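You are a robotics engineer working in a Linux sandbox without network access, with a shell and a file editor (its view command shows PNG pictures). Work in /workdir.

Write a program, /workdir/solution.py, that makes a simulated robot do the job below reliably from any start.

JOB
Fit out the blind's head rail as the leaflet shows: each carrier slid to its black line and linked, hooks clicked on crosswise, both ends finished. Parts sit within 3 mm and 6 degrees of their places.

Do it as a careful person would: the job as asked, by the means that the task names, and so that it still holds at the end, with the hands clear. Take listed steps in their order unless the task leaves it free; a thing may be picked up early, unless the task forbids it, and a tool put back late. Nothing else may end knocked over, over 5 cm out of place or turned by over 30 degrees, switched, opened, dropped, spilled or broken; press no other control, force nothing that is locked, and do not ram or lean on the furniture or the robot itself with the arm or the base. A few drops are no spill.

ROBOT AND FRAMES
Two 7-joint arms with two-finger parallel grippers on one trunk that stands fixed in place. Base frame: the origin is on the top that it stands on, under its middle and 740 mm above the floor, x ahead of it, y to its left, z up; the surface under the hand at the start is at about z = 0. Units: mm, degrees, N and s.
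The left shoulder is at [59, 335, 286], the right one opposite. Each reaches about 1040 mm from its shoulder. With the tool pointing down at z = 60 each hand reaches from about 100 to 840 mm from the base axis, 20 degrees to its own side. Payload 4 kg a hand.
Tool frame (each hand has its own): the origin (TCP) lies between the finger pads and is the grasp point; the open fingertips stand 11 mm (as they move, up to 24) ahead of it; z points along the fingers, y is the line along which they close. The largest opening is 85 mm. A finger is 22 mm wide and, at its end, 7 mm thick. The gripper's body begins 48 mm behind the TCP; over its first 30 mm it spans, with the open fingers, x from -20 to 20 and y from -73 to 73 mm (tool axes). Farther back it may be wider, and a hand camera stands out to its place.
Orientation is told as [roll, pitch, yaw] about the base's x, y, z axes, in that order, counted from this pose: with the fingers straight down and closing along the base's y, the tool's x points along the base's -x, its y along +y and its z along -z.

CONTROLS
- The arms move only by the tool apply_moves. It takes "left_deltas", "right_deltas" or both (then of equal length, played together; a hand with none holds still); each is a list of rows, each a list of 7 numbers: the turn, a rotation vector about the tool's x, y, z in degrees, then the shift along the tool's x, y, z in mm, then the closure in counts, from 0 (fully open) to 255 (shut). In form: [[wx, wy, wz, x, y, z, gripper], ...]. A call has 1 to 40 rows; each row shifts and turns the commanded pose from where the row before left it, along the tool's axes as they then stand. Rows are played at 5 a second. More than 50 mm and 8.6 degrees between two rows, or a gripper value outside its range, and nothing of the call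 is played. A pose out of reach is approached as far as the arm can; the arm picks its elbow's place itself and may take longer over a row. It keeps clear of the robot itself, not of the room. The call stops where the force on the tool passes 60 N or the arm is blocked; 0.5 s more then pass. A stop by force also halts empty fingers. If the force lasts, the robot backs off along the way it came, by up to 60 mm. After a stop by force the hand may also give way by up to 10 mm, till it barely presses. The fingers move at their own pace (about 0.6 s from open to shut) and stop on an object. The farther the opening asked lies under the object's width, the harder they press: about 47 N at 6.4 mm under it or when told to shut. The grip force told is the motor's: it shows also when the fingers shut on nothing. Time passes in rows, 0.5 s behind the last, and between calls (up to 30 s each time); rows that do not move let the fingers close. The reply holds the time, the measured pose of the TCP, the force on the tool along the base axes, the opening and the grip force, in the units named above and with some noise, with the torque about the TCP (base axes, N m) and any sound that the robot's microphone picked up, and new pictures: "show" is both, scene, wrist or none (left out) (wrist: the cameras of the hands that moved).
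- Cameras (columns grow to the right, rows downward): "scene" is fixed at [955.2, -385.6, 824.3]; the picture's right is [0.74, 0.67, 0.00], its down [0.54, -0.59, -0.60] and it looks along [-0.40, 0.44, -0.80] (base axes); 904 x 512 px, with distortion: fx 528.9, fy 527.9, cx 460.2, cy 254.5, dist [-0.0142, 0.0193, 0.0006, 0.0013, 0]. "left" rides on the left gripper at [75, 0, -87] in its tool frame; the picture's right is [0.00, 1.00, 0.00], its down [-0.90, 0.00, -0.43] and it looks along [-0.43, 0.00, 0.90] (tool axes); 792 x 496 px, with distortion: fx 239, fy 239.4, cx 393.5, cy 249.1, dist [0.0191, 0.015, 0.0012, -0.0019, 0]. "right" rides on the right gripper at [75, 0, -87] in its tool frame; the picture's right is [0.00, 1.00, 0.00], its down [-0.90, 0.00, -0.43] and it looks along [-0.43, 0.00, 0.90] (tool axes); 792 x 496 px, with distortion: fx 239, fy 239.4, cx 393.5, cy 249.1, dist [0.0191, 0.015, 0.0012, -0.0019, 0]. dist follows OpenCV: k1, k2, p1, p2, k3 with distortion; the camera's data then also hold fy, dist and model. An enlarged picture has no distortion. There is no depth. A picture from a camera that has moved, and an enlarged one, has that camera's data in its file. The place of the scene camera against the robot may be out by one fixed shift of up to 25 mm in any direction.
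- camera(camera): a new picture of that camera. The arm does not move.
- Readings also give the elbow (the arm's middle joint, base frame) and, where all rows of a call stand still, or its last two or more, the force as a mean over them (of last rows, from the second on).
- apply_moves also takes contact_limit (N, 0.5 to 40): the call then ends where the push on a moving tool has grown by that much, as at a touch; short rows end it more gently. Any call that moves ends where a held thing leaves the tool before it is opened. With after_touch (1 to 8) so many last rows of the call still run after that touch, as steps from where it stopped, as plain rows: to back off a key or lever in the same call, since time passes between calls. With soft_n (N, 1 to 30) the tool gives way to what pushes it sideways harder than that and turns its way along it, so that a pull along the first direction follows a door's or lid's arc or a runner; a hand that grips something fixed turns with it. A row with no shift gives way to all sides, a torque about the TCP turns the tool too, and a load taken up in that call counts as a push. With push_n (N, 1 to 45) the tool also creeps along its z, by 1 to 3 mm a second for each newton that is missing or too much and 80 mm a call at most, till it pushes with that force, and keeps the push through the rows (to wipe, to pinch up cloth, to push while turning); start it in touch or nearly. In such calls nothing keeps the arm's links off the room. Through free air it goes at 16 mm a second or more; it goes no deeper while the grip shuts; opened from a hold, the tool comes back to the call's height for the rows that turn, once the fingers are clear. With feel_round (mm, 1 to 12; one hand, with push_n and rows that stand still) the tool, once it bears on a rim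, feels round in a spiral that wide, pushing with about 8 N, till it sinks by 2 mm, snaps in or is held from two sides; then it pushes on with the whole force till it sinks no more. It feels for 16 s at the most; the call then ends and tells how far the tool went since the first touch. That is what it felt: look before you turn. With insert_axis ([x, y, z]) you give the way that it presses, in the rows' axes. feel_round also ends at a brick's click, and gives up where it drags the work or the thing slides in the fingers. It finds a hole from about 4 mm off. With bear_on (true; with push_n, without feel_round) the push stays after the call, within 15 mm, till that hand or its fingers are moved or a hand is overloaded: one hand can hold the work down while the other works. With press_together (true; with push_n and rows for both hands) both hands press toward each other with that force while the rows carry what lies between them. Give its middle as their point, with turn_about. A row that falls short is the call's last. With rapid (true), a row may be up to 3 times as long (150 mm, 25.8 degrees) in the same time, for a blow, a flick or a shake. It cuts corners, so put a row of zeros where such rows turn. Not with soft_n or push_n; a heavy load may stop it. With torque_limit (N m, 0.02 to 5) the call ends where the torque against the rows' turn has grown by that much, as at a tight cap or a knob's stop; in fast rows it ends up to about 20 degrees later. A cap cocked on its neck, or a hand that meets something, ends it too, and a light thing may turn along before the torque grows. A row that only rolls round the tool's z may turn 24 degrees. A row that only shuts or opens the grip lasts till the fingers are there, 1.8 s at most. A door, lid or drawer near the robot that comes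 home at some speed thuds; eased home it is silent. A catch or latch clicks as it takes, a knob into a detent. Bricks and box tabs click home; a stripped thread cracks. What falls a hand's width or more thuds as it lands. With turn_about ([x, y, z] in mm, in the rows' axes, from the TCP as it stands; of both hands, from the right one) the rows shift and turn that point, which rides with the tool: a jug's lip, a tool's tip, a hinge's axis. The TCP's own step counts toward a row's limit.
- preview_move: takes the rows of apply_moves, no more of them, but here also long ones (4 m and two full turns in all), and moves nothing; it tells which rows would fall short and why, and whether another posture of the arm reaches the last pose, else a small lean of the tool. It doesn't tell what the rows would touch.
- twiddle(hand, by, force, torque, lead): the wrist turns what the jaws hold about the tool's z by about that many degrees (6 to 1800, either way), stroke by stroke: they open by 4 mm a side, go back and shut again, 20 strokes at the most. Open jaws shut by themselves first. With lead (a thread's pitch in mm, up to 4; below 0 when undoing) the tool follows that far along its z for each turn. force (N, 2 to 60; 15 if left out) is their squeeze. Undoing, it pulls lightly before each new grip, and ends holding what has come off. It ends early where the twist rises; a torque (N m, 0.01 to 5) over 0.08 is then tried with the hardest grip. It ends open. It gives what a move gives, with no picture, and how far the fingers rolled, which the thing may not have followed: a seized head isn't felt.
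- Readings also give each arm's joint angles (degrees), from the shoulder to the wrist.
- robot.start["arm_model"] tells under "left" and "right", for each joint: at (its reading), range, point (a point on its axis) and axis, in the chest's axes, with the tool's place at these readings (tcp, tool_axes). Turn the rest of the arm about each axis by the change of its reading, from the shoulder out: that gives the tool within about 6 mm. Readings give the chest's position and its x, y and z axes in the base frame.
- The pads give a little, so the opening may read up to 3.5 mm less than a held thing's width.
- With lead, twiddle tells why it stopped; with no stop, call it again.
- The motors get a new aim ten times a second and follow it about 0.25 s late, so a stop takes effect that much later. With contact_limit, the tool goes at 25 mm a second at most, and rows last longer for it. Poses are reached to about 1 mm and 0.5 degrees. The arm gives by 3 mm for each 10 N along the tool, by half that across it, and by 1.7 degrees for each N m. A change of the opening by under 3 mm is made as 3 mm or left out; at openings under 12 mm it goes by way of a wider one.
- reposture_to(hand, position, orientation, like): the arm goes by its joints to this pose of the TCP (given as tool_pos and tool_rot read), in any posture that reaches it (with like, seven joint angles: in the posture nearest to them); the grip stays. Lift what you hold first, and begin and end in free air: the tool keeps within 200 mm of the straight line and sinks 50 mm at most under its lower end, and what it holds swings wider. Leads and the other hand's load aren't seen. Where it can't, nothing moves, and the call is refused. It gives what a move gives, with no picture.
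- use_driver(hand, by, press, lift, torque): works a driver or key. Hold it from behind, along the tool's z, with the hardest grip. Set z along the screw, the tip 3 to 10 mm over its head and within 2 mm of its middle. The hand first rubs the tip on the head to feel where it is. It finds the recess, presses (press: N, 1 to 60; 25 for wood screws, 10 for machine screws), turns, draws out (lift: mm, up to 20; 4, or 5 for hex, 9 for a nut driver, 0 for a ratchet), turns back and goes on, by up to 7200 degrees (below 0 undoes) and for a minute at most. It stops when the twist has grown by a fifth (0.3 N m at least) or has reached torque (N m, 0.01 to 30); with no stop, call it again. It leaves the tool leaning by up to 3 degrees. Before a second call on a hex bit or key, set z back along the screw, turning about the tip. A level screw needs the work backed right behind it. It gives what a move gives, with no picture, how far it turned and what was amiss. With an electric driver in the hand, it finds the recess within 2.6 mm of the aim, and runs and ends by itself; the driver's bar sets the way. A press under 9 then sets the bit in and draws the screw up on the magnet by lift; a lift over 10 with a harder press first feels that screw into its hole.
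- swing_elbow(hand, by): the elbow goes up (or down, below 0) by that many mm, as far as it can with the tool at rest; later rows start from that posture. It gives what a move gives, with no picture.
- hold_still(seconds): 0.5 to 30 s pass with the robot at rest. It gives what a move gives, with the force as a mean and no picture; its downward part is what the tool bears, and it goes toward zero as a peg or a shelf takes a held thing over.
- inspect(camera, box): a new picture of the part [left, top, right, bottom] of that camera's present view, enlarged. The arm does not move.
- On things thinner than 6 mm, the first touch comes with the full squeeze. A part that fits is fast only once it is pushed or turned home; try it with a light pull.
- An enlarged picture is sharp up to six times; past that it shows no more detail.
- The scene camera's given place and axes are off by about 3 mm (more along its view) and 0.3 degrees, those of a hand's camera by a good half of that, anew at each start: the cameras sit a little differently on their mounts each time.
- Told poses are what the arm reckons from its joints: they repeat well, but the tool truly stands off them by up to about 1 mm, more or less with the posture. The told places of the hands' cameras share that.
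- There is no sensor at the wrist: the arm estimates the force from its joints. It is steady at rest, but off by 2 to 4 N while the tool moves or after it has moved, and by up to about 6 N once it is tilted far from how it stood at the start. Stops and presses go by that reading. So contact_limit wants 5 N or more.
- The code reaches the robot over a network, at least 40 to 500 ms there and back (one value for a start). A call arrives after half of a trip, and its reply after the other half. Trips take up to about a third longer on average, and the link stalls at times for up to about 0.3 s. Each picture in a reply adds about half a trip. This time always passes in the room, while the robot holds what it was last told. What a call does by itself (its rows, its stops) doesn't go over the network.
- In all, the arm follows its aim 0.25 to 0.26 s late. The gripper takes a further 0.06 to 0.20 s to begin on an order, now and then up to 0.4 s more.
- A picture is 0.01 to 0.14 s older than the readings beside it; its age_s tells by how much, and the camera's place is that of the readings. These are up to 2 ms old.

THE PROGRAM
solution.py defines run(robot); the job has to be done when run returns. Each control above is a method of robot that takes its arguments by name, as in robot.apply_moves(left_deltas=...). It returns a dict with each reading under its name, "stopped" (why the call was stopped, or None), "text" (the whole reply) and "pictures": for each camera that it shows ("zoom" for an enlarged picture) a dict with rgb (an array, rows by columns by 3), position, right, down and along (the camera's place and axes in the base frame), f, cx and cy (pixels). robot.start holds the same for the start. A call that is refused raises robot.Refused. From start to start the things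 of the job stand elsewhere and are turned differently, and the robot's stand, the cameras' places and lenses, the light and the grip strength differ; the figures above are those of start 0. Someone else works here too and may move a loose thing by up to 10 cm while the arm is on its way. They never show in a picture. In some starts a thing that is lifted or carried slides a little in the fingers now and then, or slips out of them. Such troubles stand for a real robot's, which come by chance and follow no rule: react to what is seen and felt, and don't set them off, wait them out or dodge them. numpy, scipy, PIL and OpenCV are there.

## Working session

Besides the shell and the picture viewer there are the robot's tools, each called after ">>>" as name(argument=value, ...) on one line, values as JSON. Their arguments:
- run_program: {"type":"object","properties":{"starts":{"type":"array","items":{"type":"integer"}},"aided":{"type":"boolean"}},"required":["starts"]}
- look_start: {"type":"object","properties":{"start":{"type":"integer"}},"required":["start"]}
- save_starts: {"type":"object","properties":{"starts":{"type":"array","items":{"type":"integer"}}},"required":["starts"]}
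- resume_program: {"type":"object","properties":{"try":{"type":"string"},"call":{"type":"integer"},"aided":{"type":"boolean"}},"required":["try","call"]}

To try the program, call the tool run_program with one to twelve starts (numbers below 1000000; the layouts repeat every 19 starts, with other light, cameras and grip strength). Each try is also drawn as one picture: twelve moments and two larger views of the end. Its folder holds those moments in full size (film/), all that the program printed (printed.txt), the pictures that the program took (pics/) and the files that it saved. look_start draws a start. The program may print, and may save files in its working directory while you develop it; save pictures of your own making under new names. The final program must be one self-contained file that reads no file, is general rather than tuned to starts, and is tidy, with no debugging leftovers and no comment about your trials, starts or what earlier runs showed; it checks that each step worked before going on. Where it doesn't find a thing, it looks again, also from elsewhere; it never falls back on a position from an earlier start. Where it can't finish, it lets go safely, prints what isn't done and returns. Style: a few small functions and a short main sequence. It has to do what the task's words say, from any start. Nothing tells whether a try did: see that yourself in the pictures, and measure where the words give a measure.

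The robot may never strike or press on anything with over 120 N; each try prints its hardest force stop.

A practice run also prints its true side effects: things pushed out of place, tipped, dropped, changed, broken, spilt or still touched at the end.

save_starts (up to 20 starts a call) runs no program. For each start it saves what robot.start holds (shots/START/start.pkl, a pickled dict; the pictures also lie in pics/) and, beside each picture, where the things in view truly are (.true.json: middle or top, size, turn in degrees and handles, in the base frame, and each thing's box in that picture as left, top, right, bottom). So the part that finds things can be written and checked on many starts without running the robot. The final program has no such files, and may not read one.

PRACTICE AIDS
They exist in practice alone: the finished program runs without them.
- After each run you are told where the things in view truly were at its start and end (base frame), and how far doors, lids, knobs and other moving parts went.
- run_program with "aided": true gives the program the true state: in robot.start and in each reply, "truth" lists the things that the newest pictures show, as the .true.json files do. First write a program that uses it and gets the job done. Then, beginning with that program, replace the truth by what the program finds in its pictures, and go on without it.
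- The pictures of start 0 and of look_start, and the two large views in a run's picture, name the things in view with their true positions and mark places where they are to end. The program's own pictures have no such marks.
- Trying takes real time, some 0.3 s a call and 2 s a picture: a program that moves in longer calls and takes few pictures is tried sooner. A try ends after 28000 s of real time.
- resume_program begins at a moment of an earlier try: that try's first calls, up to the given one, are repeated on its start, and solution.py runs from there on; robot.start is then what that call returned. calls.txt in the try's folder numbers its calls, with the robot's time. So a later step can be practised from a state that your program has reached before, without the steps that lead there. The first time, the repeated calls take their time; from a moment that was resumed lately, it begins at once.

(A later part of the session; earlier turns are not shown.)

```bash
cd /workdir; cat src/d_scene.py src/e_arm.py
```

```text
# ---------------------------------------------------------------- finding things

CELL, BOARD, LEVEL = 2.5, 8., (20, 20, .01, .01, .01, 10)
GRID = np.dstack(np.meshgrid(np.arange(50, 920, CELL), np.arange(-720, 720, CELL), indexing='ij'))


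def colours(view):
    """Masks of the colours of the job, judged against the green of the table."""
    red, green, blue = np.log(cv2.GaussianBlur(view.rgb, (0, 0), 1.2) + np.float32(8)).transpose(2, 0, 1)
    tints, table = np.dstack([red - blue, green - (red + blue) / 2, green]), np.array([.15, .12, 4.8])
    for _ in range(4):
        table = np.median(np.vstack([table, tints[::5, ::5][(abs(tints[::5, ::5] - table) < [.2, .05, .7]).all(2)]]), 0)
    warm, leafy, bright = (tints - table).transpose(2, 0, 1)
    hue = leafy - np.interp(warm, (.2, .35, .5, .7, 1), (-.075, -.03, 0, .02, .04))
    beige = hue > np.median(np.r_[hue[(warm > .3) & (abs(hue) < .05) & (bright > 0)], np.full(9000, -.02)]) + .022
    plain = (leafy < -.065) & (leafy > -.35) & (warm > -.4) & (warm < np.where(bright < -1, .7, .2))
    masks = dict(table=(abs(warm) < .14) & (abs(leafy) < .06) & (bright > -1), wood=(warm > .25) & (leafy > -.1) & ~beige,
                 plain=plain, white=plain & (bright > 0), grey=plain & (abs(bright + .2) < .5), black=plain & (bright < -.4),
                 blue=warm < -.45, red=(leafy < -.35) & (warm > .6), yellow=(leafy > .14) & (warm > .6),
                 beige=beige & (warm > .15) & (leafy < .14))
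    return {name: cv2.morphologyEx(np.uint8(mask), cv2.MORPH_OPEN, np.ones((3, 3))) for name, mask in masks.items()}


def chart(views, masks, z):
    """A map at a height: the share of the views in which each cell lies in the view's mask."""
    found = seen = 0
    for view, mask in zip(views, masks):
        uv = np.float32(view.project(np.insert(GRID, 2, z, axis=2)))
        found = found + cv2.remap(np.float32(mask), uv, None, cv2.INTER_NEAREST)
        seen = seen + cv2.remap(np.ones(mask.shape, np.float32), uv, None, cv2.INTER_NEAREST)
    return found / np.maximum(seen, 1)


def patches(mask, least):
    """The places of the cells in each patch of a map that covers at least so many square mm, largest first."""
    _, labels, stats, _ = cv2.connectedComponentsWithStats(np.uint8(mask))
    areas = stats[1:, cv2.CC_STAT_AREA] * CELL ** 2
    return [np.float32(GRID[labels == i + 1]) for i in np.argsort(-areas) if areas[i] > least]


def placings(image, fields):
    """Level poses, one for each heading and best first, whose weighted fields gather the most of a map."""
    x, y = np.meshgrid(*[np.arange(-240, 241, 2 * CELL)] * 2, indexing='ij')
    pattern = np.float32(sum(w * ((x0 <= x) & (x <= x1) & (y0 <= abs(y)) & (abs(y) <= y1)) for x0, x1, y0, y1, w in fields))
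    image, results = cv2.blur(np.float32(image), (2, 2))[::2, ::2], []
    for heading in np.arange(0, 360, 1.5):
        turned = cv2.warpAffine(pattern, cv2.getRotationMatrix2D((48, 48), heading, 1), pattern.shape)
        sums = cv2.filter2D(image, -1, turned, borderType=cv2.BORDER_CONSTANT)
        results.append((sums.max(), shift(*GRID[::2, ::2].reshape(-1, 2)[sums.argmax()]) @ turn(heading * Z)))
    return [T for _, T in sorted(results, key=lambda r: -r[0])]


def silhouette(view, things, margin):
    """The pixels that placed shapes cover, with a margin in mm."""
    mask = np.zeros(view.rgb.shape[:2], np.uint8)
    for shape, T in things:
        rim = int(1 + 2 * margin * min(view.pixels_per_mm(moved(T, shape.middle)), 10))
        for solid in shape.solids:
            outline = cv2.convexHull(np.int32(np.clip(view.project(moved(T, solid)), -9999, 9999)))
            cv2.polylines(cv2.fillConvexPoly(mask, outline, 1), [outline], True, 1, rim)
    return mask


def identify(shape, poses, views, spans, grain, reaches, breadth):
    """The pose and score of a part: the likeliest of the poses are also tried at a tilt."""
    poses = search(shape, poses, views, spans, 2.)[:breadth]
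    tilts = [turn(a * X + b * Y + c * Z) for a, b, c in itertools.product((-16, 0, 16), (-16, 0, 16), (-7, 7))]
    for T in list(poses):
        middle = shift(*moved(T, shape.middle))
        poses += search(shape, [middle @ tilt @ inv(middle) @ T for tilt in tilts], views, (6, 6, 6), grain)[:1]
    return best(fit(shape, T, views, reaches) for T in poses)


def find_rail(views, whites, greens):
    """Two white lips with a block at one end, amid the green."""
    fields = [(-215, 215, 10, 20, 1), (-215, -181, 0, 10, 1), (-215, 215, 25, 35, -.5),
              (-235, -218, 0, 20, -1), (218, 235, 10, 20, -1)]
    T = placings(chart(views, whites, 26) - chart(views, greens, 26), fields)[0]
    poses = [T @ turn(a * Z) @ shift(-LENGTH / 2) for a in (-1, 0, 1, 179, 180, 181)]
    return locate(RAIL, poses, views, (10, 10, 0), 1.5, 4, reaches=(4, 3, 2, 1.4), slack=LEVEL)


def find_leaflet(views, plains, greens):
    """A wide colourless field with a straight front edge."""
    fields = [(-100, 0, 0, 210, .3), (3, 15, 0, 225, -2), (-30, 0, 213, 240, -2)]
    T = placings(chart(views, plains, 0) - chart(views, greens, 0), fields)[0]
    return fit(LEAFLET, T, views, (8, 5, 3), LEVEL)


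def find_table(views, greens):
    """A map of how far each cell lies inside the table's edge."""
    cells = patches(cv2.erode(np.uint8(chart(views, greens, 0) > .7), np.ones((3, 3))), 0)[0]
    outline = np.int32((cv2.convexHull(cells) - GRID[0, 0])[..., ::-1] / CELL)
    inside = cv2.fillConvexPoly(np.zeros(GRID.shape[:2], np.uint8), outline, 1)
    return CELL * cv2.distanceTransform(inside * (norm(GRID) > 130), cv2.DIST_L2, 5)


def find_boards(views, woods, table):
    """The placed shapes of the boards that lie on the table."""
    cells = cv2.erode(np.uint8((chart(views, woods, BOARD) > .6) & (table > 3)), np.ones((2, 2)))
    outlines = map(cv2.minAreaRect, patches(cv2.morphologyEx(cells, cv2.MORPH_CLOSE, np.ones((9, 9))), 8000))
    return [(Shape([box(-a / 2 - 2, a / 2 + 2, -b / 2 - 2, b / 2 + 2, -9, BOARD)], step=4), shift(*at) @ turn(yaw * Z))
            for at, (a, b), yaw in outlines]


# ---------------------------------------------------------------- the arms

DOWN = pose(axes=np.diag([-1., 1, -1]))
OPENINGS, COUNTS = (0, 4.4, 15.2, 28.4, 45.2, 58.4, 72.4, 85.2), (255, 240, 210, 170, 120, 80, 40, 0)


class Trouble(Exception):
    """A step did not work out."""


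def require(condition, otherwise):
    if not condition:
        raise Trouble(otherwise)


def upright_tool(at, yaw=0.):
    return shift(*at) @ turn(yaw * Z) @ DOWN


class Arm:
    """One arm with its gripper and camera. T is the measured tool pose, aim the commanded one."""

    def __init__(self, robot, side):
        self.robot, self.side, self.sign, self.counts = robot, side, 1 if side == 'left' else -1, 0
        self.read(robot.start)
        self.aim, self.load, self.calibrated = self.T, None, False
        self.lens = robot.start['pictures'][side]
        self.mount, self.correction = inv(self.T) @ camera_pose(self.lens), np.eye(4)
        model = robot.start['arm_model'][side]
        joints = np.array(model['point']) + robot.start['chest position']
        self.shoulder = joints[1]
        self.upper, self.fore = norm(joints[3] - joints[1]), norm(joints[5] - joints[3])
        self.length = norm(np.array(model['tcp']) - model['point'][5])

    def read(self, reply):
        axes = Rotation.from_euler('xyz', reply[self.side + '_tool_rot'], degrees=True).as_matrix()
        self.T = pose(reply[self.side + '_tool_pos'], axes) @ DOWN
        self.force, self.elbow = np.array(reply[self.side + '_contact_force']), reply[self.side + '_elbow']
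        self.width, self.joints = reply[self.side + '_width'], reply[self.side + '_joint angles']
        self.text = reply['text']

    def links(self, T):
        """Elbow and wrist, from the shoulder, for tool poses with the elbow up."""
        wrist = T[..., :3, 3] - self.length * T[..., :3, 2] - self.shoulder
        reach, ahead = norm(wrist)[..., None], unit(wrist)
        cos = np.clip((reach ** 2 + self.upper ** 2 - self.fore ** 2) / (2 * reach * self.upper), -1, 1)
        return self.upper * (cos * ahead + np.sqrt(1 - cos ** 2) * unit(Z - ahead * ahead[..., 2:])), wrist

    def posture(self, T):
        """The wrist's distance from the shoulder, its bend, and its twist (0 with the camera outward)."""
        elbow, wrist = self.links(T)
        x, y, z = np.moveaxis(np.einsum('...ij,...i->...j', T[..., :3, :3], unit(wrist - elbow)), -1, 0)
        return norm(wrist), np.degrees(np.arccos(np.clip(z, -1, 1))), np.degrees(np.arctan2(-y, x))

    def strain(self, T):
        """How near tool poses come to the arm's limits; infinite beyond them."""
        reach, bend, twist = self.posture(T)
        excess = np.maximum([(reach - 660) / 40, (420 - reach) / 60, (45 - bend) / 12, (bend - 95) / 12], 0)
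        allowed = (280 < reach) & (reach < 720) & (15 < bend) & (bend < 110) & (abs(twist) < 158)
        return np.where(allowed, (excess ** 2).sum(0) + (twist / 135) ** 4, np.inf)

    def route(self, goal, height):
        """Poses that lead up to a height and round the shoulder, without overtwisting, to above a goal."""
        ends, way = [], []
        for T in (self.aim, goal):
            T = shift(z=max(height - T[2, 3], 0)) @ T
            x, y, z = T[:3, 3] - self.shoulder
            ends.append(np.r_[np.arctan2(y, x), np.hypot(x, y), z, self.posture(T)[2], T[:3, 2]])
        ends[0][3] += 360 * round((self.sign * self.joints[6] - ends[0][3]) / 360)
        distance, degrees = norm((goal - self.aim)[:3, 3]), abs(ends[1][3] - ends[0][3])
        for share in np.linspace(0, 1, 2 + int(max(distance / 80, degrees / 25, mismatch(self.aim, goal)[1] / 25))):
            bearing, radius, z, twist, *axis = ends[0] + share * (ends[1] - ends[0])
            axis = unit(axis - Z * np.sin(share * np.pi) * norm(ends[1][4:] - ends[0][4:]))
            x = unit(np.cross(Y, axis))
            T = pose(self.shoulder + [radius * np.cos(bearing), radius * np.sin(bearing), z], np.c_[x, np.cross(axis, x), axis])
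            wrist = self.links(T)[1]
            T[:3, 3] += unit(wrist) * np.clip(norm(wrist), 280, 722) - wrist
            way.append(T @ turn((twist - self.posture(T)[2]) * Z))
        return way

    def rows(self, way, step=45.):
        """Rows that lead from the commanded pose through the poses of a way, and then stand still."""
        rows, last = [], self.aim
        for goal in way:
            count = int(np.ceil(max(norm((goal - last)[:3, 3]) / step, norm(turn_between(last, goal)) / 8.4) - 1e-4))
            stages = [last] + [blend(last, goal, (i + 1) / count) for i in range(count)]
            rows += [[*map(float, np.r_[turn_between(A, B), (inv(A) @ B)[:3, 3]]), self.counts]
                     for A, B in zip(stages, stages[1:])]
            last = goal
        return rows + [[0] * 6 + [self.counts]]

    def move(self, *way, step=45., **options):
        """Goes through the poses; returns why it was stopped, or None."""
        rows = self.rows(way, step)
        for i in range(0, len(rows), 40):
            reply = self.robot.apply_moves(**{self.side + '_deltas': rows[i:i + 40]}, **options)
            self.read(reply)
            if reply['stopped']:
                self.aim = self.T
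                return reply['stopped']
        self.aim = way[-1]

    def go(self, *way, **options):
        """Goes through the poses, and makes sure that it got there."""
        stopped = self.move(*way, **options)
        off = mismatch(self.aim, self.T)
        self.aim = blend(self.aim, self.T, .6)
        require(not stopped, f'the {self.side} arm was stopped: {stopped}')
        require(all(off < (8, 5)), f'the {self.side} arm fell short')

    def creep(self, *way):
        self.go(*way, contact_limit=10)

    def settle(self, goal):
        for _ in range(4):
            if any(mismatch(goal, self.T) > .45):
                self.go(goal)

    def set_fingers(self, opening):
        self.counts = int(round(np.interp(opening, OPENINGS, COUNTS)))
        self.read(self.robot.apply_moves(**{self.side + '_deltas': self.rows([])}))

    def photo(self, points, zoom=6.):
        """An enlarged view that just holds the points."""
        p = moved(inv(self.T @ self.mount @ self.correction), np.reshape(points, (-1, 3)))
        uv = p[:, :2] / np.maximum(p[:, 2:], 1) * self.lens['f'] + [self.lens['cx'], self.lens['cy']]
        size = np.array(self.lens['rgb'].shape[1::-1], float)
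        half = size / 2 * np.clip((np.ptp(uv, axis=0) / size).max(), 1 / zoom, .95)
        mid = np.clip((uv.min(0) + uv.max(0)) / 2, half, size - half)
        corners = [int(v) for v in np.r_[mid - half, mid + half]]
        picture = self.robot.inspect(camera=self.side, box=corners)['pictures']['zoom']
        self.T = camera_pose(picture) @ inv(self.mount)
        return View(picture, self.correction)

    def calibrate(self):
        """Finds where the camera truly sits, from a picture of the finger pads."""
        self.set_fingers(50)
        shape = pads(50.3)
        view = self.photo(moved(self.T, box(-11, 11, -36, 36, -25, 30)))
        view.pose = self.mount
        T, score = locate(shape, [shift(*(k * self.mount[:3, 2])) for k in range(-8, 9, 2)], [view], (6, 6, 0), .3, 9,
                          reaches=(1.2, .7, .4, .3), slack=(5, 5, 5, .01, .01, .01))
        if score > .6:
            self.correction, self.calibrated = inv(self.mount) @ inv(T) @ self.mount, True
```

```bash
cd /workdir; cat src/f_bench.py src/g_plan.py
```

```text
# ---------------------------------------------------------------- what lies where

class Part:
    """A loose part: its kind, its pose and the arms that have seen it from close by."""

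    def __init__(self, kind, T):
        self.kind, self.T, self.seen_by = kind, T, set()

    @property
    def middle(self):
        return moved(self.T, self.kind.shape.middle)


class Bench:
    """All that is known of the work place. fitted holds the pose in the rail of each step's part."""

    def __init__(self, robot):
        self.arms = [Arm(robot, side) for side in ('left', 'right')]
        self.busy, self.setbacks = self.arms[1], 0
        self.rail = self.leaflet = self.table = None
        self.boards, self.loose, self.fitted = [], [], {}

    def assembly(self, without=None):
        """The placed shapes of the rail and of the parts in it."""
        parts = [(SEATS[step][0].shape, self.rail @ T) for step, T in self.fitted.items() if step != without]
        return [(RAIL, self.rail)] + parts

    def others(self, part=None):
        return [(p.kind.shape, p.T) for p in self.loose if p is not part]

    def resting(self, kind, point):
        """Poses of a part that lies at a point, on the table or a board, or on the rail if that is near."""
        on_rail = RAIL.distance(moved(inv(self.rail), [[*point[:2], 20]]))[0] < 20
        return [shift(*point[:2], z) @ T for z in (4, 22, 38)[:1 + 2 * on_rail] for T in kind.lying(15)]

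    def take_stock(self, views):
        """Finds the table, the boards, the leaflet, the rail and the loose parts in views from above."""
        found = [colours(view) for view in views]
        masks = {name: [c[name] for c in found] for name in found[0]}
        if self.leaflet is None:
            leaflet, score = find_leaflet(views, masks['plain'], masks['table'])
            require(score > .6, 'the leaflet was not found')
            self.leaflet, self.table = leaflet, find_table(views, masks['table'])
            self.boards = find_boards(views, masks['wood'], self.table)
        for view in views:
            view.blockers = [(LEAFLET, self.leaflet)]
        rail, score = find_rail(views, masks['white'], masks['table'])
        require(score > .35, 'the rail was not found')
        self.rail, self.loose = rail, []
        for kind in (CARRIER, STOP, LINK, EYE, PLUG, HOOK):
            count = sum(k is kind and step not in self.fitted for step, (k, _) in enumerate(SEATS))
            known = self.assembly() + self.others() + [(LEAFLET, self.leaflet)]
            spots = [mask * (1 - silhouette(view, known, 3)) for view, mask in zip(views, masks[kind.colour])]
            self.loose += self.find_parts(kind, count, views, spots) if count else []

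    def find_parts(self, kind, count, views, masks):
        """Fits a kind's shape to the strongest spots of its colour; returns the best fits."""
        x, y, _ = moved(inv(self.leaflet), np.insert(GRID, 2, 0, axis=2)).transpose(2, 0, 1)
        allowed, results = (self.table > 5) & ((x > -10) | (abs(y) > 280)), []
        for _ in range(count + 4):
            spots = [weight * cv2.GaussianBlur(chart(views, masks, z), (0, 0), kind.shape.radius / 4 / CELL)
                     for z, weight in ((kind.shape.middle[2], 1), (48, .7))]
            spots = np.max(spots, 0) * allowed
            if spots.max() < (.15 if len(results) < count else .3):
                break
            point = np.r_[GRID.reshape(-1, 2)[spots.argmax()], 10]
            allowed &= norm(GRID - point[:2]) > 10
            central = sorted(zip(views, masks), key=lambda pair: -pair[0].off_middle(point))
            near = {tuple(v.eye // 50): v.within(mask) for v, mask in central if v.shows(point[None], 10)[0]}
            near = sorted(near.values(), key=lambda view: norm(view.eye - point))[:3]
            if near:
                T, score = identify(kind.shape, self.resting(kind, point), near, (14, 14, 6), 2., (4, 3, 2, 1.4), 5)
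                if score > .3:
                    bodies = [silhouette(view, [(kind.shape, T)], 0) for view in views]
                    filled = sum((b & m).sum() for b, m in zip(bodies, masks)) / sum(b.sum() for b in bodies)
                    results.append((T, score * filled))
                    masks = [mask * (1 - silhouette(view, [(kind.shape, T)], 3)) for view, mask in zip(views, masks)]
        return [Part(kind, T) for T, _ in sorted(results, key=lambda result: -result[1])[:count]]

    def headroom(self, arm, tools):
        """How far an arm stays from the leaflet at tool poses, beyond what is needed."""
        elbow, wrist = arm.links(np.array(tools))
        bones = arm.shoulder + np.vstack([*np.linspace(elbow / 4, elbow, 6), *np.linspace(elbow, wrist, 6)])
        return min(*(gap(hand(50), tool, LEAFLET, self.leaflet) - 8 for tool in tools),
                   LEAFLET.distance(moved(inv(self.leaflet), bones)).min() - 60)

    def spots(self, kind, part=None):
        """Free, level places to set a part down, each with its room, well spread and roomiest first."""
        points = np.insert(GRID[::8, ::8].reshape(-1, 2), 2, 4, axis=1)
        room = np.minimum(self.table[::8, ::8].ravel() - 35, 110)
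        for shape, T in self.boards:
            edge = (abs(moved(inv(T), points)) - shape.corners.max(0))[:, :2].max(1)
            room, points[:, 2] = np.minimum(room, abs(edge) + 15), np.where(edge < 0, BOARD + 4, points[:, 2])
        for shape, T in self.others(part) + [(RAIL, self.rail), (LANE, self.rail)]:
            room = np.minimum(room, shape.distance(moved(inv(T), points)))
        x, y, _ = moved(inv(self.leaflet), points).T
        room = np.minimum(room, np.maximum(x - 30, abs(y) - 260))
        room[np.min([norm(points - arm.shoulder * [1, 1, 0]) for arm in self.arms], 0) > 680] = 0
        spots = []
        while room.max() > kind.shape.radius + 20:
            spots.append((points[room.argmax()] - 4 * Z, room.max()))
            room[norm(points - spots[-1][0]) < 95] = 0
        return spots


# ---------------------------------------------------------------- choosing grips

SPARE = 9.
Grip = collections.namedtuple('Grip', 'T width cost')
Move = collections.namedtuple('Move', 'cost part arm grip goal final')


@functools.cache
def grips(kind):
    """The ways to hold a part, as tool poses in its axes; the first two are those that it is fitted with."""
    found = []
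    for rank, (axis, width, middle) in enumerate(kind.handles):
        places = [(0, kind.depth, 0)] * (rank == 0)
        for tilt, depth, aside in places + list(itertools.product(range(0, 360, 15), (2.5, 5, 9), (0, -6, 6))):
            z = turn(tilt * axis)[:3, :3] @ (X if axis[2] else -Z)
            T = pose(middle, np.c_[np.cross(axis, z), axis, z]) @ shift(aside, 0, depth - tip_length(width))
            if all(gap(hand(round(width + spare), False), T, kind.shape, np.eye(4)) > .7 for spare in (3, SPARE)):
                cost = .12 * rank + 2.5 / depth + abs(aside) / 25 if found else 0
                found += [Grip(T, width, cost), Grip(T @ turn(180 * Z), width, cost)]
    return found


@functools.cache
def extremes(kind):
    """The corners of the hand in the part's axes, for each grip."""
    return np.array([np.insert(moved(g.T, hand(round(g.width)).corners), 3, 1, axis=1) for g in grips(kind)])


def reach_costs(bench, kind, poses, floors):
    """For each arm, pose and grip: the cost of holding the part there, by posture and by room above the floor."""
    rows, which = np.unique((poses[:, 2] - np.outer(floors, (0, 0, 0, 1))).round(2), axis=0, return_inverse=True)
    lowest = (extremes(kind) @ rows.T).min(1).T[which.ravel()]
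    n, g = np.nonzero(lowest > 1.3)
    tools = np.float32(poses)[n] @ np.float32([grip.T for grip in grips(kind)])[g]
    costs = np.full((2, *lowest.shape), np.inf, np.float32)
    for cost, arm in zip(costs, bench.arms):
        cost[n, g] = .6 * arm.strain(tools) + 2 * (1 + tools[:, 2, 2]) ** 2 + .3 * np.maximum(3 - lowest[n, g], 0)
    return costs


def hand_gaps(things, tool, width):
    """How near the open hand comes to each thing on its way in to a tool pose."""
    shape = hand(round(width + SPARE))
    return np.array([min(gap(shape, tool @ shift(z=-back), *thing) for back in (0, 15, 30)) for thing in things])


def crowding(bench, arm, part, tool, width):
    """The cost of the hand's nearness to the other things at a tool pose."""
    things = bench.others(part) + bench.assembly() + [(shape, shift(z=-1) @ T) for shape, T in bench.boards]
    least = min(hand_gaps(things, tool, width).min(), bench.headroom(arm, [tool]))
    return .4 * max(4 - least, 0) + (least < .8) * (12 - 4 * least)


def plan(bench, parts, goals=()):
    """The first move on the cheapest way of one of the parts to a goal, or without goals to a free place.

    The way may lead over free places, where the part is taken anew, by either arm or by another grip."""
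    kind = parts[0].kind
    spots = bench.spots(kind, parts[0] if len(parts) == 1 else None)
    lying, holds, first = kind.lying(30, kind.steady), grips(kind), len(parts) + len(goals)
    poses = np.array([p.T for p in parts] + list(goals) + [shift(*at) @ T for at, _ in spots for T in lying])
    near = np.mean([p.middle for p in parts], 0)
    tolls = np.r_[np.zeros(first), np.repeat([2.5 + norm(at - near) / 600 - room / 110 for at, room in spots], len(lying))]
    costs = reach_costs(bench, kind, poses, np.r_[np.zeros(first), np.repeat([at[2] for at, _ in spots], len(lying))])
    costs[:, len(parts):first, 2:] = np.inf
    for n, g in itertools.product(range(len(parts), first), (0, 1)):
        if kind in SLIDERS and (poses[n] @ holds[g].T)[:3, 0] @ bench.rail[:3, 0] > 0:
            costs[:, n, g] = np.inf
    whim = np.random.default_rng(bench.setbacks).random(len(holds)) * min(bench.setbacks, 3) / 2
    grip_costs = np.float32([g.cost for g in holds] + whim)
    switch = np.array([.8 * (arm is not bench.busy) for arm in bench.arms])
    ends = np.full(len(poses), np.inf, np.float32)
    ends[len(parts):first] = 0
    if not len(goals):
        ends[first:] = tolls[first:] + 1.5 * (poses[first:, 2, 2] < .99)
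    checked = set()
    while True:
        values = ends.copy()
        for _ in range(4 if len(goals) else 1):
            onward = (costs + values[:, None]).min(1) + grip_costs
            reached = values.copy()
            values[first:] = np.minimum(values, (costs + onward[:, None]).min((0, 2)) + tolls)[first:]
        totals = costs[:, :len(parts)] + onward[:, None] + switch[:, None, None]
        a, p, g = np.unravel_index(totals.argmin(), totals.shape)
        if np.isinf(totals.min()):
            return None
        n = (costs[a, :, g] + reached).argmin()
        b, h = np.unravel_index((costs[:, n] + onward).argmin(), onward.shape)
        new = {(a, p, g), (a, n, g), *[(b, n, h)] * bool(n >= first and len(goals))} - checked
        if not new:
            return Move(totals.min(), parts[p], bench.arms[a], holds[g], poses[n], n < first)
        checked |= new
        for a, n, g in new:
            arm, tool = bench.arms[a], poses[n] @ holds[g].T
            if len(parts) <= n < first:
                costs[a, n, g] += max(-bench.headroom(arm, [tool]), 0)
            else:
                costs[a, n, g] += crowding(bench, arm, parts[p], tool, holds[g].width)
```

```bash
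cd /workdir; cat src/h_moves.py src/i_steps.py; cat dbg.py rp.py
```

```text
# ---------------------------------------------------------------- moving and looking

CRUISE, ALOFT = 112., 335.


def travel(bench, arm, goal):
    """Takes an arm over all things to a pose, once the other has made way; the last way down is slow."""
    if arm is not bench.busy:
        park(bench)
        bench.busy = arm
    height = CRUISE + 32 * bool(arm.load)
    above = shift(z=max(height - goal[2, 3], 0)) @ goal
    ways = [arm.route(goal, z) for z in np.linspace(height, ALOFT, 5)]
    arm.go(*(ways[-1] if bench.leaflet is None else max(ways, key=lambda way: min(bench.headroom(arm, way), 0))), above)
    if goal[2, 3] < height:
        arm.creep(goal)


def park(bench):
    arm = bench.busy
    travel(bench, arm, upright_tool([230, 600 * arm.sign, 300], 180 + 57 * arm.sign))


def easiest(bench, options):
    """Of options (arm, tool poses, extra cost), the one that is best to reach."""
    costs = [extra + arm.strain(np.array(tools)).mean() + .2 * max(-bench.headroom(arm, tools), 0)
             + .8 * (arm is not bench.busy) for arm, tools, extra in options]
    require(np.isfinite(min(costs)), 'a place is out of reach')
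    return np.argmin(costs)


def survey(bench):
    """Looks over the whole table; after a setback, from other places."""
    aside = np.random.default_rng(bench.setbacks).uniform(-1, 1, 2) * (15, 60) * bool(bench.setbacks)
    views = []
    for arm in bench.arms:
        for x in (590, 305):
            travel(bench, arm, upright_tool([x + aside[0], (220 + aside[1]) * arm.sign, ALOFT], 180))
            if not arm.calibrated:
                arm.calibrate()
            arm.set_fingers(85.2)
            views += [arm.photo(box(x - 180, x + 235, y0 * arm.sign, y1 * arm.sign, 0, 0))
                      for y0, y1 in ((80, 560), (-330, 50))]
        require(arm.calibrated, f'the {arm.side} camera did not find its fingers')
    bench.take_stock(views)


def recognise(bench, part, views, thorough):
    """The pose and score of a loose part in close views; if need be, it is tried every way up."""
    shape, options = part.kind.shape, dict(grain=1., reaches=(3, 2, 1.2, .7, .4), breadth=8)
    results = [fit(shape, part.T, views), identify(shape, bench.resting(part.kind, part.middle), views, (18, 18, 6), **options)]
    if thorough and best(results)[1] < .6:
        turns = Rotation.random(800, random_state=bench.setbacks).as_matrix()
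        results.append(identify(shape, [pose(part.middle, R) @ shift(*-shape.middle) for R in turns], views, (16, 16, 16), **options))
    return best((T, score * (moved(T, shape.corners)[:, 2].min() > -3)) for T, score in results)


def look_closely(bench, arms, part):
    """Finds just how a part and its neighbours lie, from two sides."""
    options = [(arm, [shift(*part.middle) @ turn(yaw * Z) @ turn(lean * Y) @ upright_tool([30, 55 * s, 105]) for s in SIDES],
                abs(lean) / 15) for arm in arms for yaw in range(0, 360, 30) for lean in (0, -20, 20)]
    arm, tools, _ = options[easiest(bench, options)]
    views = []
    for tool in sorted(tools, key=lambda T: mismatch(T, arm.T)[0]):
        travel(bench, arm, tool)
        views.append(arm.photo(part.middle + box(-55, 55, -55, 55, 0, 0)))
        views[-1].blockers = [(hand(round(arm.width), False), arm.T), (RAIL, bench.rail)]
    T, score = recognise(bench, part, views, True)
    require(score > .42, f'the {part.kind.name} is not where it was')
    part.T = T
    part.seen_by.add(arm)
    for other in bench.loose:
        if other is not part and norm(other.middle - part.middle) < 65:
            T, score = recognise(bench, other, views, False)
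            other.T = T if score > .5 and gap(other.kind.shape, T, part.kind.shape, part.T) > -2 else other.T


def rail_view(bench, arm, region, held=()):
    """A close view of a region in the rail's axes, in which hand, held part and fitted parts block the sight."""
    view = arm.photo(moved(bench.rail, region))
    near = [(shape, T) for shape, T in bench.assembly()[1:] if norm((T - arm.T)[:2, 3]) < 140]
    view.blockers = [(hand(round(arm.width), False), arm.T), *held, *near]
    return view


def track_rail(bench, view):
    """Sets the rail's pose right by its edges and black lines in a close view; returns how far it had moved along."""
    slack = (20, 20, .01, .01, .01, 1)
    rail, _ = fit(RAIL, bench.rail, [view], (5, 3, 2, 1.2), slack)
    rail = search(RAIL.across(), [rail @ shift(x) for x in np.arange(-30, 30, .5)], [view], grain=.5)[0]
    rail, score = fit(RAIL, rail, [view], (2, 1.2, .7, .4), slack)
    require(score > .35, 'the rail is not where it was')
    bench.rail, before = rail, bench.rail
    return (inv(before) @ rail)[0, 3]


def track_part(bench, view, step, slack=(9, 9, .3, .01, .01, .01)):
    """The pose in the rail of a fitted part in a close view."""
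    kind, T = SEATS[step][0], bench.rail @ bench.fitted[step]
    view = copy.copy(view)
    view.blockers = view.blockers[:1] + [(shape, U) for shape, U in view.blockers[1:] if shape is not kind.shape
                                         or mismatch(U, T)[0] > 25] + [(RAIL, bench.rail)]
    T, score = locate(kind.shape, [T], [view], (10, 10, 0), .7, slack=slack)
    T = inv(bench.rail) @ T
    require(score > .35 and abs(T[1, 3]) < 3, f'the {kind.name} is not where it was put')
    return T


# ---------------------------------------------------------------- taking parts

def pick_up(bench, move):
    arm, width, tool = move.arm, move.grip.width, move.part.T @ move.grip.T
    arm.set_fingers(width + SPARE)
    travel(bench, arm, tool @ shift(z=-30))
    arm.creep(tool)
    arm.settle(tool)
    close_on(move)


def close_on(move):
    arm, width = move.arm, move.grip.width
    arm.set_fingers(0)
    arm.load = move
    if not .5 * width - 1 < arm.width < width + 2.5:
        let_go(arm)
        raise Trouble(f'the {move.part.kind.name} did not come between the fingers')


def let_go(arm):
    """Opens a little and draws the fingers back."""
    arm.set_fingers(min(max(arm.width, arm.load.grip.width) + SPARE, 85))
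    arm.load = None
    arm.go(arm.aim @ shift(z=-8), arm.aim @ shift(z=-30), step=12)


def set_down(bench, move, place):
    """Sets the held part on the table or a board."""
    arm, tool = move.arm, place @ move.grip.T
    travel(bench, arm, shift(z=22) @ tool)
    arm.move(shift(z=-.4) @ tool, contact_limit=7)
    move.part.T = place
    let_go(arm)


def prepare(bench, parts, goals=()):
    """Plans a move and looks at its part, until the plan rests on a close look."""
    for part in parts:
        part.seen_by.clear()
    while True:
        move = plan(bench, parts, goals)
        if move is None:
            unseen = [part for part in parts if not part.seen_by]
            require(unseen, f'no way was found to take the {parts[0].kind.name}')
            look_closely(bench, bench.arms, unseen[0])
        elif move.arm in move.part.seen_by:
            return move
        else:
            look_closely(bench, [move.arm], move.part)


def in_the_way(bench, move):
    """The loose parts that the hand would run into on a move's way in."""
    others = [part for part in bench.loose if part is not move.part]
    gaps = hand_gaps(bench.others(move.part), move.part.T @ move.grip.T, move.grip.width)
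    return [part for part, room in zip(others, gaps) if room < 0]


def fetch(bench, kind, place):
    """Takes a part so that it can be brought to a place in the rail's axes; clears the rail's surroundings first."""
    for _ in range(10):
        strays = [part for part in bench.loose if gap(LANE, bench.rail, part.kind.shape, part.T) < 0]
        parts = [part for part in strays or bench.loose if part.kind is kind]
        require(parts or strays, f'no {kind.name} was found')
        goals = [bench.rail @ place @ twin for twin in kind.twins]
        move = prepare(bench, parts, goals) if parts and len(strays) < 2 else prepare(bench, strays[:1])
        for blocker in in_the_way(bench, move)[:1]:
            move = min(move, prepare(bench, [blocker]), key=lambda m: len(in_the_way(bench, m)))
        pick_up(bench, move)
        if move.final:
            return move.arm, inv(bench.rail @ place) @ move.goal @ move.grip.T
        set_down(bench, move, move.goal)
    raise Trouble(f'the {kind.name} could not be taken')


def hand_over(bench, arm, step, T):
    """Leaves the held part in the rail."""
    bench.loose.remove(arm.load.part)
    bench.fitted[step] = T
    let_go(arm)


# ---------------------------------------------------------------- fitting parts

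def slide_in(bench, step):
    """Stands a carrier, the stop or the plug before the rail's open end and guides it in."""
    kind, seat = SEATS[step]
    nose, tail = kind.shape.corners[:, 0].min(), kind.shape.corners[:, 0].max()
    start, end = LENGTH - nose + 14, LENGTH + 3 if kind is PLUG else max(LENGTH - tail - 2, seat[0, 3]) if kind is CARRIER else seat[0, 3]
    arm, grasp = fetch(bench, kind, shift(start))
    mouth = box(LENGTH - 62, LENGTH + 40, -30, 30, 15, 45)

    def look():
        view = rail_view(bench, arm, mouth, [(kind.shape, arm.T @ inv(grasp))])
        return view, track_rail(bench, view)

    travel(bench, arm, bench.rail @ shift(start, 0, 25) @ grasp)
    look()
    arm.move(bench.rail @ shift(start) @ grasp, contact_limit=7)
    arm.set_fingers(arm.load.grip.width + SPARE)
    arm.go(bench.rail @ shift(start) @ grasp)
    arm.settle(bench.rail @ shift(start) @ grasp)
    close_on(arm.load)
    grasp = shift(z=(arm.T @ inv(grasp))[2, 3]) @ grasp
    for rise in (.6, 1.1, .1):
        height = seat[2, 3] + rise
        arm.settle(bench.rail @ shift(start, 0, height) @ grasp)
        view, _ = look()
        view.blockers = view.blockers[:1]
        T, score = locate(kind.shape, [arm.T @ inv(grasp)], [view], (10, 10, 0), .7, slack=(9, 9, .3, .01, .01, .01))
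        require(score > .35, f'the {kind.name} sits askew in the fingers')
        grasp = shift(*(inv(T) @ arm.T - grasp)[:2, 3]) @ grasp
        arm.go(bench.rail @ shift(start - 10, 0, height) @ grasp)
        arm.settle(bench.rail @ shift(start - 10, 0, height) @ grasp)
        if not arm.move(bench.rail @ shift(end, 0, height) @ grasp, contact_limit=10) and look()[1] > -4:
            return hand_over(bench, arm, step, shift((inv(bench.rail) @ arm.T @ inv(grasp))[0, 3], 0, seat[2, 3]))
        arm.go(bench.rail @ shift(start + 5, 0, height) @ grasp, step=8)
    raise Trouble(f'the {kind.name} does not go into the rail')


def push_home(bench, step):
    """Pushes a part along the rail to its place with the shut fingers."""
    kind, seat = SEATS[step]
    reach, goal = kind.shape.corners[:, 0].max() + 11, seat[0, 3]

    def pusher(x, lean, rise=0.):
        return bench.rail @ shift(x, 0, (6 if kind is PLUG else 21) + rise) @ turn(lean * X) @ upright_tool(tip_length(0) * Z)

    x = bench.fitted[step][0, 3]
    options = list(itertools.product(bench.arms, (0, -12, 12)))
    arm, lean = options[easiest(bench, [(a, [pusher(s + reach, b) for s in (x, goal)], abs(b) / 12) for a, b in options])]
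    travel(bench, arm, pusher(x + reach + 5, lean, 45))
    arm.set_fingers(0)
    for turn_number in range(10):
        view = rail_view(bench, arm, box(x - 65, x + 30, -28, 28, 20, 50))
        track_rail(bench, view)
        x = track_part(bench, view, step)[0, 3]
        bench.fitted[step] = shift(x, 0, seat[2, 3])
        if x - goal < -1.5 and 0 < step < len(LINES):
            arm.creep(pusher(x + reach + 4, lean, 40), pusher(x - reach - 6, lean, 40), pusher(x - reach - 6, lean))
            arm.creep(pusher(goal + 2 - reach, lean), pusher(goal - 3 - reach, lean))
            x = goal + 2
            arm.creep(*(pusher(goal + s, lean, 40) for s in (-3 - reach, 7 + reach)))
        elif x - goal < .8 and (turn_number or kind is not PLUG):
            break
        else:
            stop = max(x - 120, goal + 3) if x - goal > 9 else goal - .7 * (kind is PLUG)
            arm.creep(pusher(x + reach + 4, lean), pusher(stop + reach, lean), pusher(stop + reach + 4, lean))
            x = stop
        bench.fitted[step] = shift(x, 0, seat[2, 3])
    arm.go(shift(z=8) @ arm.aim)
    require(abs(x - goal) < 2.5, f'the {kind.name} is not at its place')


def find_in_hand(arm, view, shape, grasp):
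    """The tool's pose in the axes of the held part, which may have slid or swung between the pads."""
    view.blockers, axes = view.blockers[:1], abs(grasp[:3, :3])
    T, score = fit(shape, arm.T @ inv(grasp), [view], slack=np.r_[axes @ (.8, .5, .5), axes @ (.3, .5, .3)])
    swung = [arm.T @ shift(0, 0, z) @ turn(a * Y, 20 * Z) @ inv(grasp) for a in range(-24, 25, 6) for z in (0, 4)]
    slid = locate(shape, swung, [view], (8, 8, 0), .7, slack=np.r_[axes @ (5, .5, 5), axes @ (.3, 9, .3)])
    T, score = best([(T, score + .08), slid])
    found = inv(T) @ arm.T
    require(score > .4 and all(mismatch(found, grasp) < (7, 12)), 'the part sits askew in the fingers')
    return found


def press_home(arm, limit):
    """Presses ever harder until a snap is heard or the force reaches a limit; returns whether it snapped."""
    before = arm.force[2]
    for _ in range(12):
        stopped = arm.move(shift(z=-2.5) @ arm.aim)
        if stopped or 'heard' in arm.text or arm.force[2] - before > limit:
            return 'snap' in arm.text


def put_on(bench, step):
    """Sets a link, a hook or the eye onto its pins and presses it home."""
    kind, seat = SEATS[step]
    arm, grasp = fetch(bench, kind, seat)
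    region = moved(seat, box(-48, 48, -25, 25, -15, 55))
    travel(bench, arm, bench.rail @ seat @ shift(z=32) @ grasp)
    for _ in range(3):
        view = rail_view(bench, arm, region)
        fitted = view.blockers[1:]
        grasp = find_in_hand(arm, view, kind.shape, grasp)
        view.blockers += [(kind.shape, arm.T @ inv(grasp))] + fitted
        track_rail(bench, view)
        place = seat.copy()
        if kind is HOOK:
            place[:2, 3] = track_part(bench, view, abs(LINES - seat[0, 3]).argmin())[:2, 3]
        tool = bench.rail @ place @ grasp
        arm.creep(shift(z=14) @ tool)
        arm.settle(shift(z=14) @ tool)
        arm.move(shift(z=1) @ tool, contact_limit=8)
        if (arm.T - tool)[2, 3] < 3.2:
            snapped = press_home(arm, 50 if kind is HOOK else 30)
            arm.move(shift(z=(arm.T - arm.aim)[2, 3]) @ arm.aim, step=4)
            if snapped or kind is not HOOK:
                hand_over(bench, arm, step, place)
                view = rail_view(bench, arm, region)
                track_rail(bench, view)
                T = track_part(bench, view, step, (9, 9, 1, 2, 2, 9))
                return
        arm.go(shift(z=32) @ tool, step=10)
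    raise Trouble(f'the {kind.name} does not go onto its pin')


def do_step(bench, step):
    if SEATS[step][0] not in SLIDERS:
        return put_on(bench, step)
    if step not in bench.fitted:
        slide_in(bench, step)
    push_home(bench, step)


def make_safe(bench):
    """Puts back what the hand still holds."""
    arm = bench.busy
    if arm.load and arm.width > 2:
        set_down(bench, arm.load, arm.load.part.T)
    arm.load = None


def run(robot):
    bench, step, unsure = Bench(robot), 0, True
    while step < len(SEATS) and bench.setbacks < 2:
        try:
            if unsure:
                make_safe(bench)
                survey(bench)
            do_step(bench, step)
            step, unsure = step + 1, False
        except (Trouble, robot.Refused) as trouble:
            print(f'Step {step + 1}: {trouble}; looking again.')
            bench.setbacks, unsure = bench.setbacks + 1, True
    make_safe(bench)
    park(bench)
    print('Done.' if step == len(SEATS) else 'Not fitted: ' + ', '.join(kind.name for kind, _ in SEATS[step:]))


# ======== debugging (dev builds only)
import time as _time, os as _os, pickle as _pickle, traceback as _tb
np.set_printoptions(precision=1, suppress=True, linewidth=200)
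_log = open('log.txt', 'w'); _n = [0]; _calls = [0]; _depth = [0]; _B = [None]
def L(*a): print(f'[{_calls[0]}]', *a, file=_log, flush=True)
def rel(A, B): return np.r_[(inv(A) @ B)[:3, 3], turn_between(A, B)]
_names = {id(k.shape): k.name.split()[-1] for k in (CARRIER, STOP, PLUG, LINK, HOOK, EYE)}; _names[id(RAIL)] = 'rail'
def _save(tag, views, items):
    ims = []
    for view in views:
        im = (255 * (view.rgb / 255.) ** .7).astype(np.uint8)
        for shape, T in items:
            for u in view.edges(shape, T)[1]: cv2.circle(im, (int(u[0] * 16), int(u[1] * 16)), 16, (0, 255, 255), -1, cv2.LINE_AA, 4)
        ims.append(cv2.resize(im, (792, 496)))
    _n[0] += 1
    cv2.imwrite(f'v{_n[0]:03d}_{_calls[0]}_{tag}.jpg', np.hstack(ims)[..., ::-1], [cv2.IMWRITE_JPEG_QUALITY, 85])
def _wrap(name, after):
    f = globals()[name]
    def g(*a, **k):
        _depth[0] += 1
        try: r = f(*a, **k)
        finally: _depth[0] -= 1
        if not _depth[0]: after(r, *a, **k)
        return r
    globals()[name] = g
def _fitlog(r, shape, T, views, *a, **k):
    T0 = T[0] if isinstance(T, list) else T
    L('    fit', _names.get(id(shape)), round(r[1], 2), rel(T0, r[0]))
    if id(shape) in _names and len(views) == 1 and not (shape is RAIL and a and a[0][0] == 5): _save(_names[id(shape)], views, [(shape, r[0])])
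_wrap('fit', _fitlog); _wrap('locate', _fitlog); _wrap('identify', lambda *a, **k: 0)
def _reclog(r, bench, part, views, thorough):
    L('    seen' if thorough else '      neighbour', part.kind.name, round(r[1], 2), moved(r[0], part.kind.shape.middle), 'was', part.middle, 'tilt', round(angle(r[0][:3, 2], Z)), 'low', round(moved(r[0], part.kind.shape.corners)[:, 2].min(), 1))
    if thorough: _save('look', views, [(part.kind.shape, r[0])])
_wrap('recognise', _reclog)
_stock = Bench.take_stock
def _take_stock(self, views):
    _depth[0] += 1; _B[0] = self
    try: _stock(self, views)
    finally:
        _depth[0] -= 1
        _pickle.dump(dict(survey=[dict(jpg=cv2.imencode('.jpg', v.rgb, [cv2.IMWRITE_JPEG_QUALITY, 97])[1], pose=v.pose, f=v.f, centre=v.centre) for v in views]), open(f'survey{_calls[0]}.pkl', 'wb'))
    L('stock', self.rail[:2, 3], [(p.kind.name.split()[-1][:2], *map(int, p.middle)) for p in self.loose])
Bench.take_stock = _take_stock
_move = Arm.move
def _m(self, *way, **o):
    r = _move(self, *way, **o)
    heard = [l for l in self.text.split('\n') if 'heard' in l]
    drop = self.links(self.T)[0][2] + self.shoulder[2] - self.elbow[2]
    L('        ', self.side[0], self.T[:3, 3], 'e', (self.T - way[-1])[:3, 3], round(mismatch(self.T, way[-1])[1], 1), 'F', self.force, 'w', self.width, 'p', np.round(self.posture(self.T)).astype(int), f'DROP {drop:.0f} {self.joints}' if drop > 40 else '', *heard, r or '')
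    return r
Arm.move = _m
_sf = Arm.set_fingers
def _s(self, o): _sf(self, o); L('         fingers', round(o, 1), self.width, self.force)
Arm.set_fingers = _s
_plan = plan
def plan(bench, parts, goals=()):
    t = _time.process_time(); m = _plan(bench, parts, goals)
    if m: L('  plan', m.part.kind.name, m.part.middle, m.arm.side, 'cost', round(float(m.cost), 1), 'w', m.grip.width, 'tilt', round(angle((m.part.T @ m.grip.T)[:3, 2], -Z)), '->', 'FINAL' if m.final else m.goal[:3, 3], round(angle((m.goal @ m.grip.T)[:3, 2], -Z)), 'crowd', round(crowding(bench, m.arm, m.part, m.part.T @ m.grip.T, m.grip.width), 1), f'{_time.process_time() - t:.1f}s')
    else: L('  no plan')
    return m
def _announce(name):
    f = globals()[name]
    def g(bench, *a):
        L(name.upper(), *[x for x in a if isinstance(x, int)])
        if name == 'do_step' or name == 'survey': _pickle.dump(_state(bench), open(f'state{_calls[0]}.pkl', 'wb'))
        try: return f(bench, *a)
        except Trouble as e: L('TROUBLE', name, e); raise
    globals()[name] = g
def _state(b):
    return dict(rail=b.rail, leaflet=b.leaflet, table=None if b.table is None else np.uint8(np.minimum(b.table, 255)), boards=[(s.solids, T) for s, T in b.boards], loose=[(p.kind.name, p.T) for p in b.loose], fitted=dict(b.fitted), busy=b.arms.index(b.busy), setbacks=b.setbacks,
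                arms=[{k: v for k, v in a.__dict__.items() if k not in ('robot', 'load', 'lens')} for a in b.arms])
for _x in ('do_step', 'survey', 'push_home', 'make_safe'): _announce(_x)
class _Counted:
    def __init__(self, robot): self._r = robot
    def __getattr__(self, name):
        v = getattr(self._r, name)
        if name in ('start', 'Refused'): return v
        def g(**k): _calls[0] += 1; return v(**k)
        return g
_run = run
def run(robot):
    try: _run(_Counted(robot))
    except Exception: L(_tb.format_exc()); print(_tb.format_exc()[-600:])
from off import *
def state(run,n=None):
    fs=sorted(glob.glob(f'runs/{run}/state*.pkl'),key=lambda f:int(f.split('state')[-1][:-4])); fs=[f for f in fs if n is None or int(f.split('state')[-1][:-4])<=n]
    d=pickle.load(open(fs[-1],'rb')); s=int(run.split('start')[1]); r=Rb(); r.start=pickle.load(open(f'shots/{s%19}/start.pkl','rb')); b=Bench(r)
    b.rail,b.leaflet,b.table,b.fitted,b.setbacks=d['rail'],d['leaflet'],d['table'],d['fitted'],d['setbacks']
    b.boards=[(Shape(x,step=4),T) for x,T in d['boards']]; b.loose=[Part(KINDS[k],T) for k,T in d['loose']]; b.busy=b.arms[d['busy']]
    for a,x in zip(b.arms,d['arms']): a.__dict__.update(x)
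    return b
def pic(run,n,arm):
    j=json.load(open(f'runs/{run}/pics/{n:03d}_zoom.json')); j['rgb']=np.array(Image.open(f'runs/{run}/pics/{n:03d}_zoom.png').convert('RGB'))
    v=View(j,arm.correction); v.tool=camera_pose(j)@inv(arm.mount); return v
def surveyed(run,n): return [mkview(x) for x in pickle.load(open(f'runs/{run}/survey{n}.pkl','rb'))['survey']]
```

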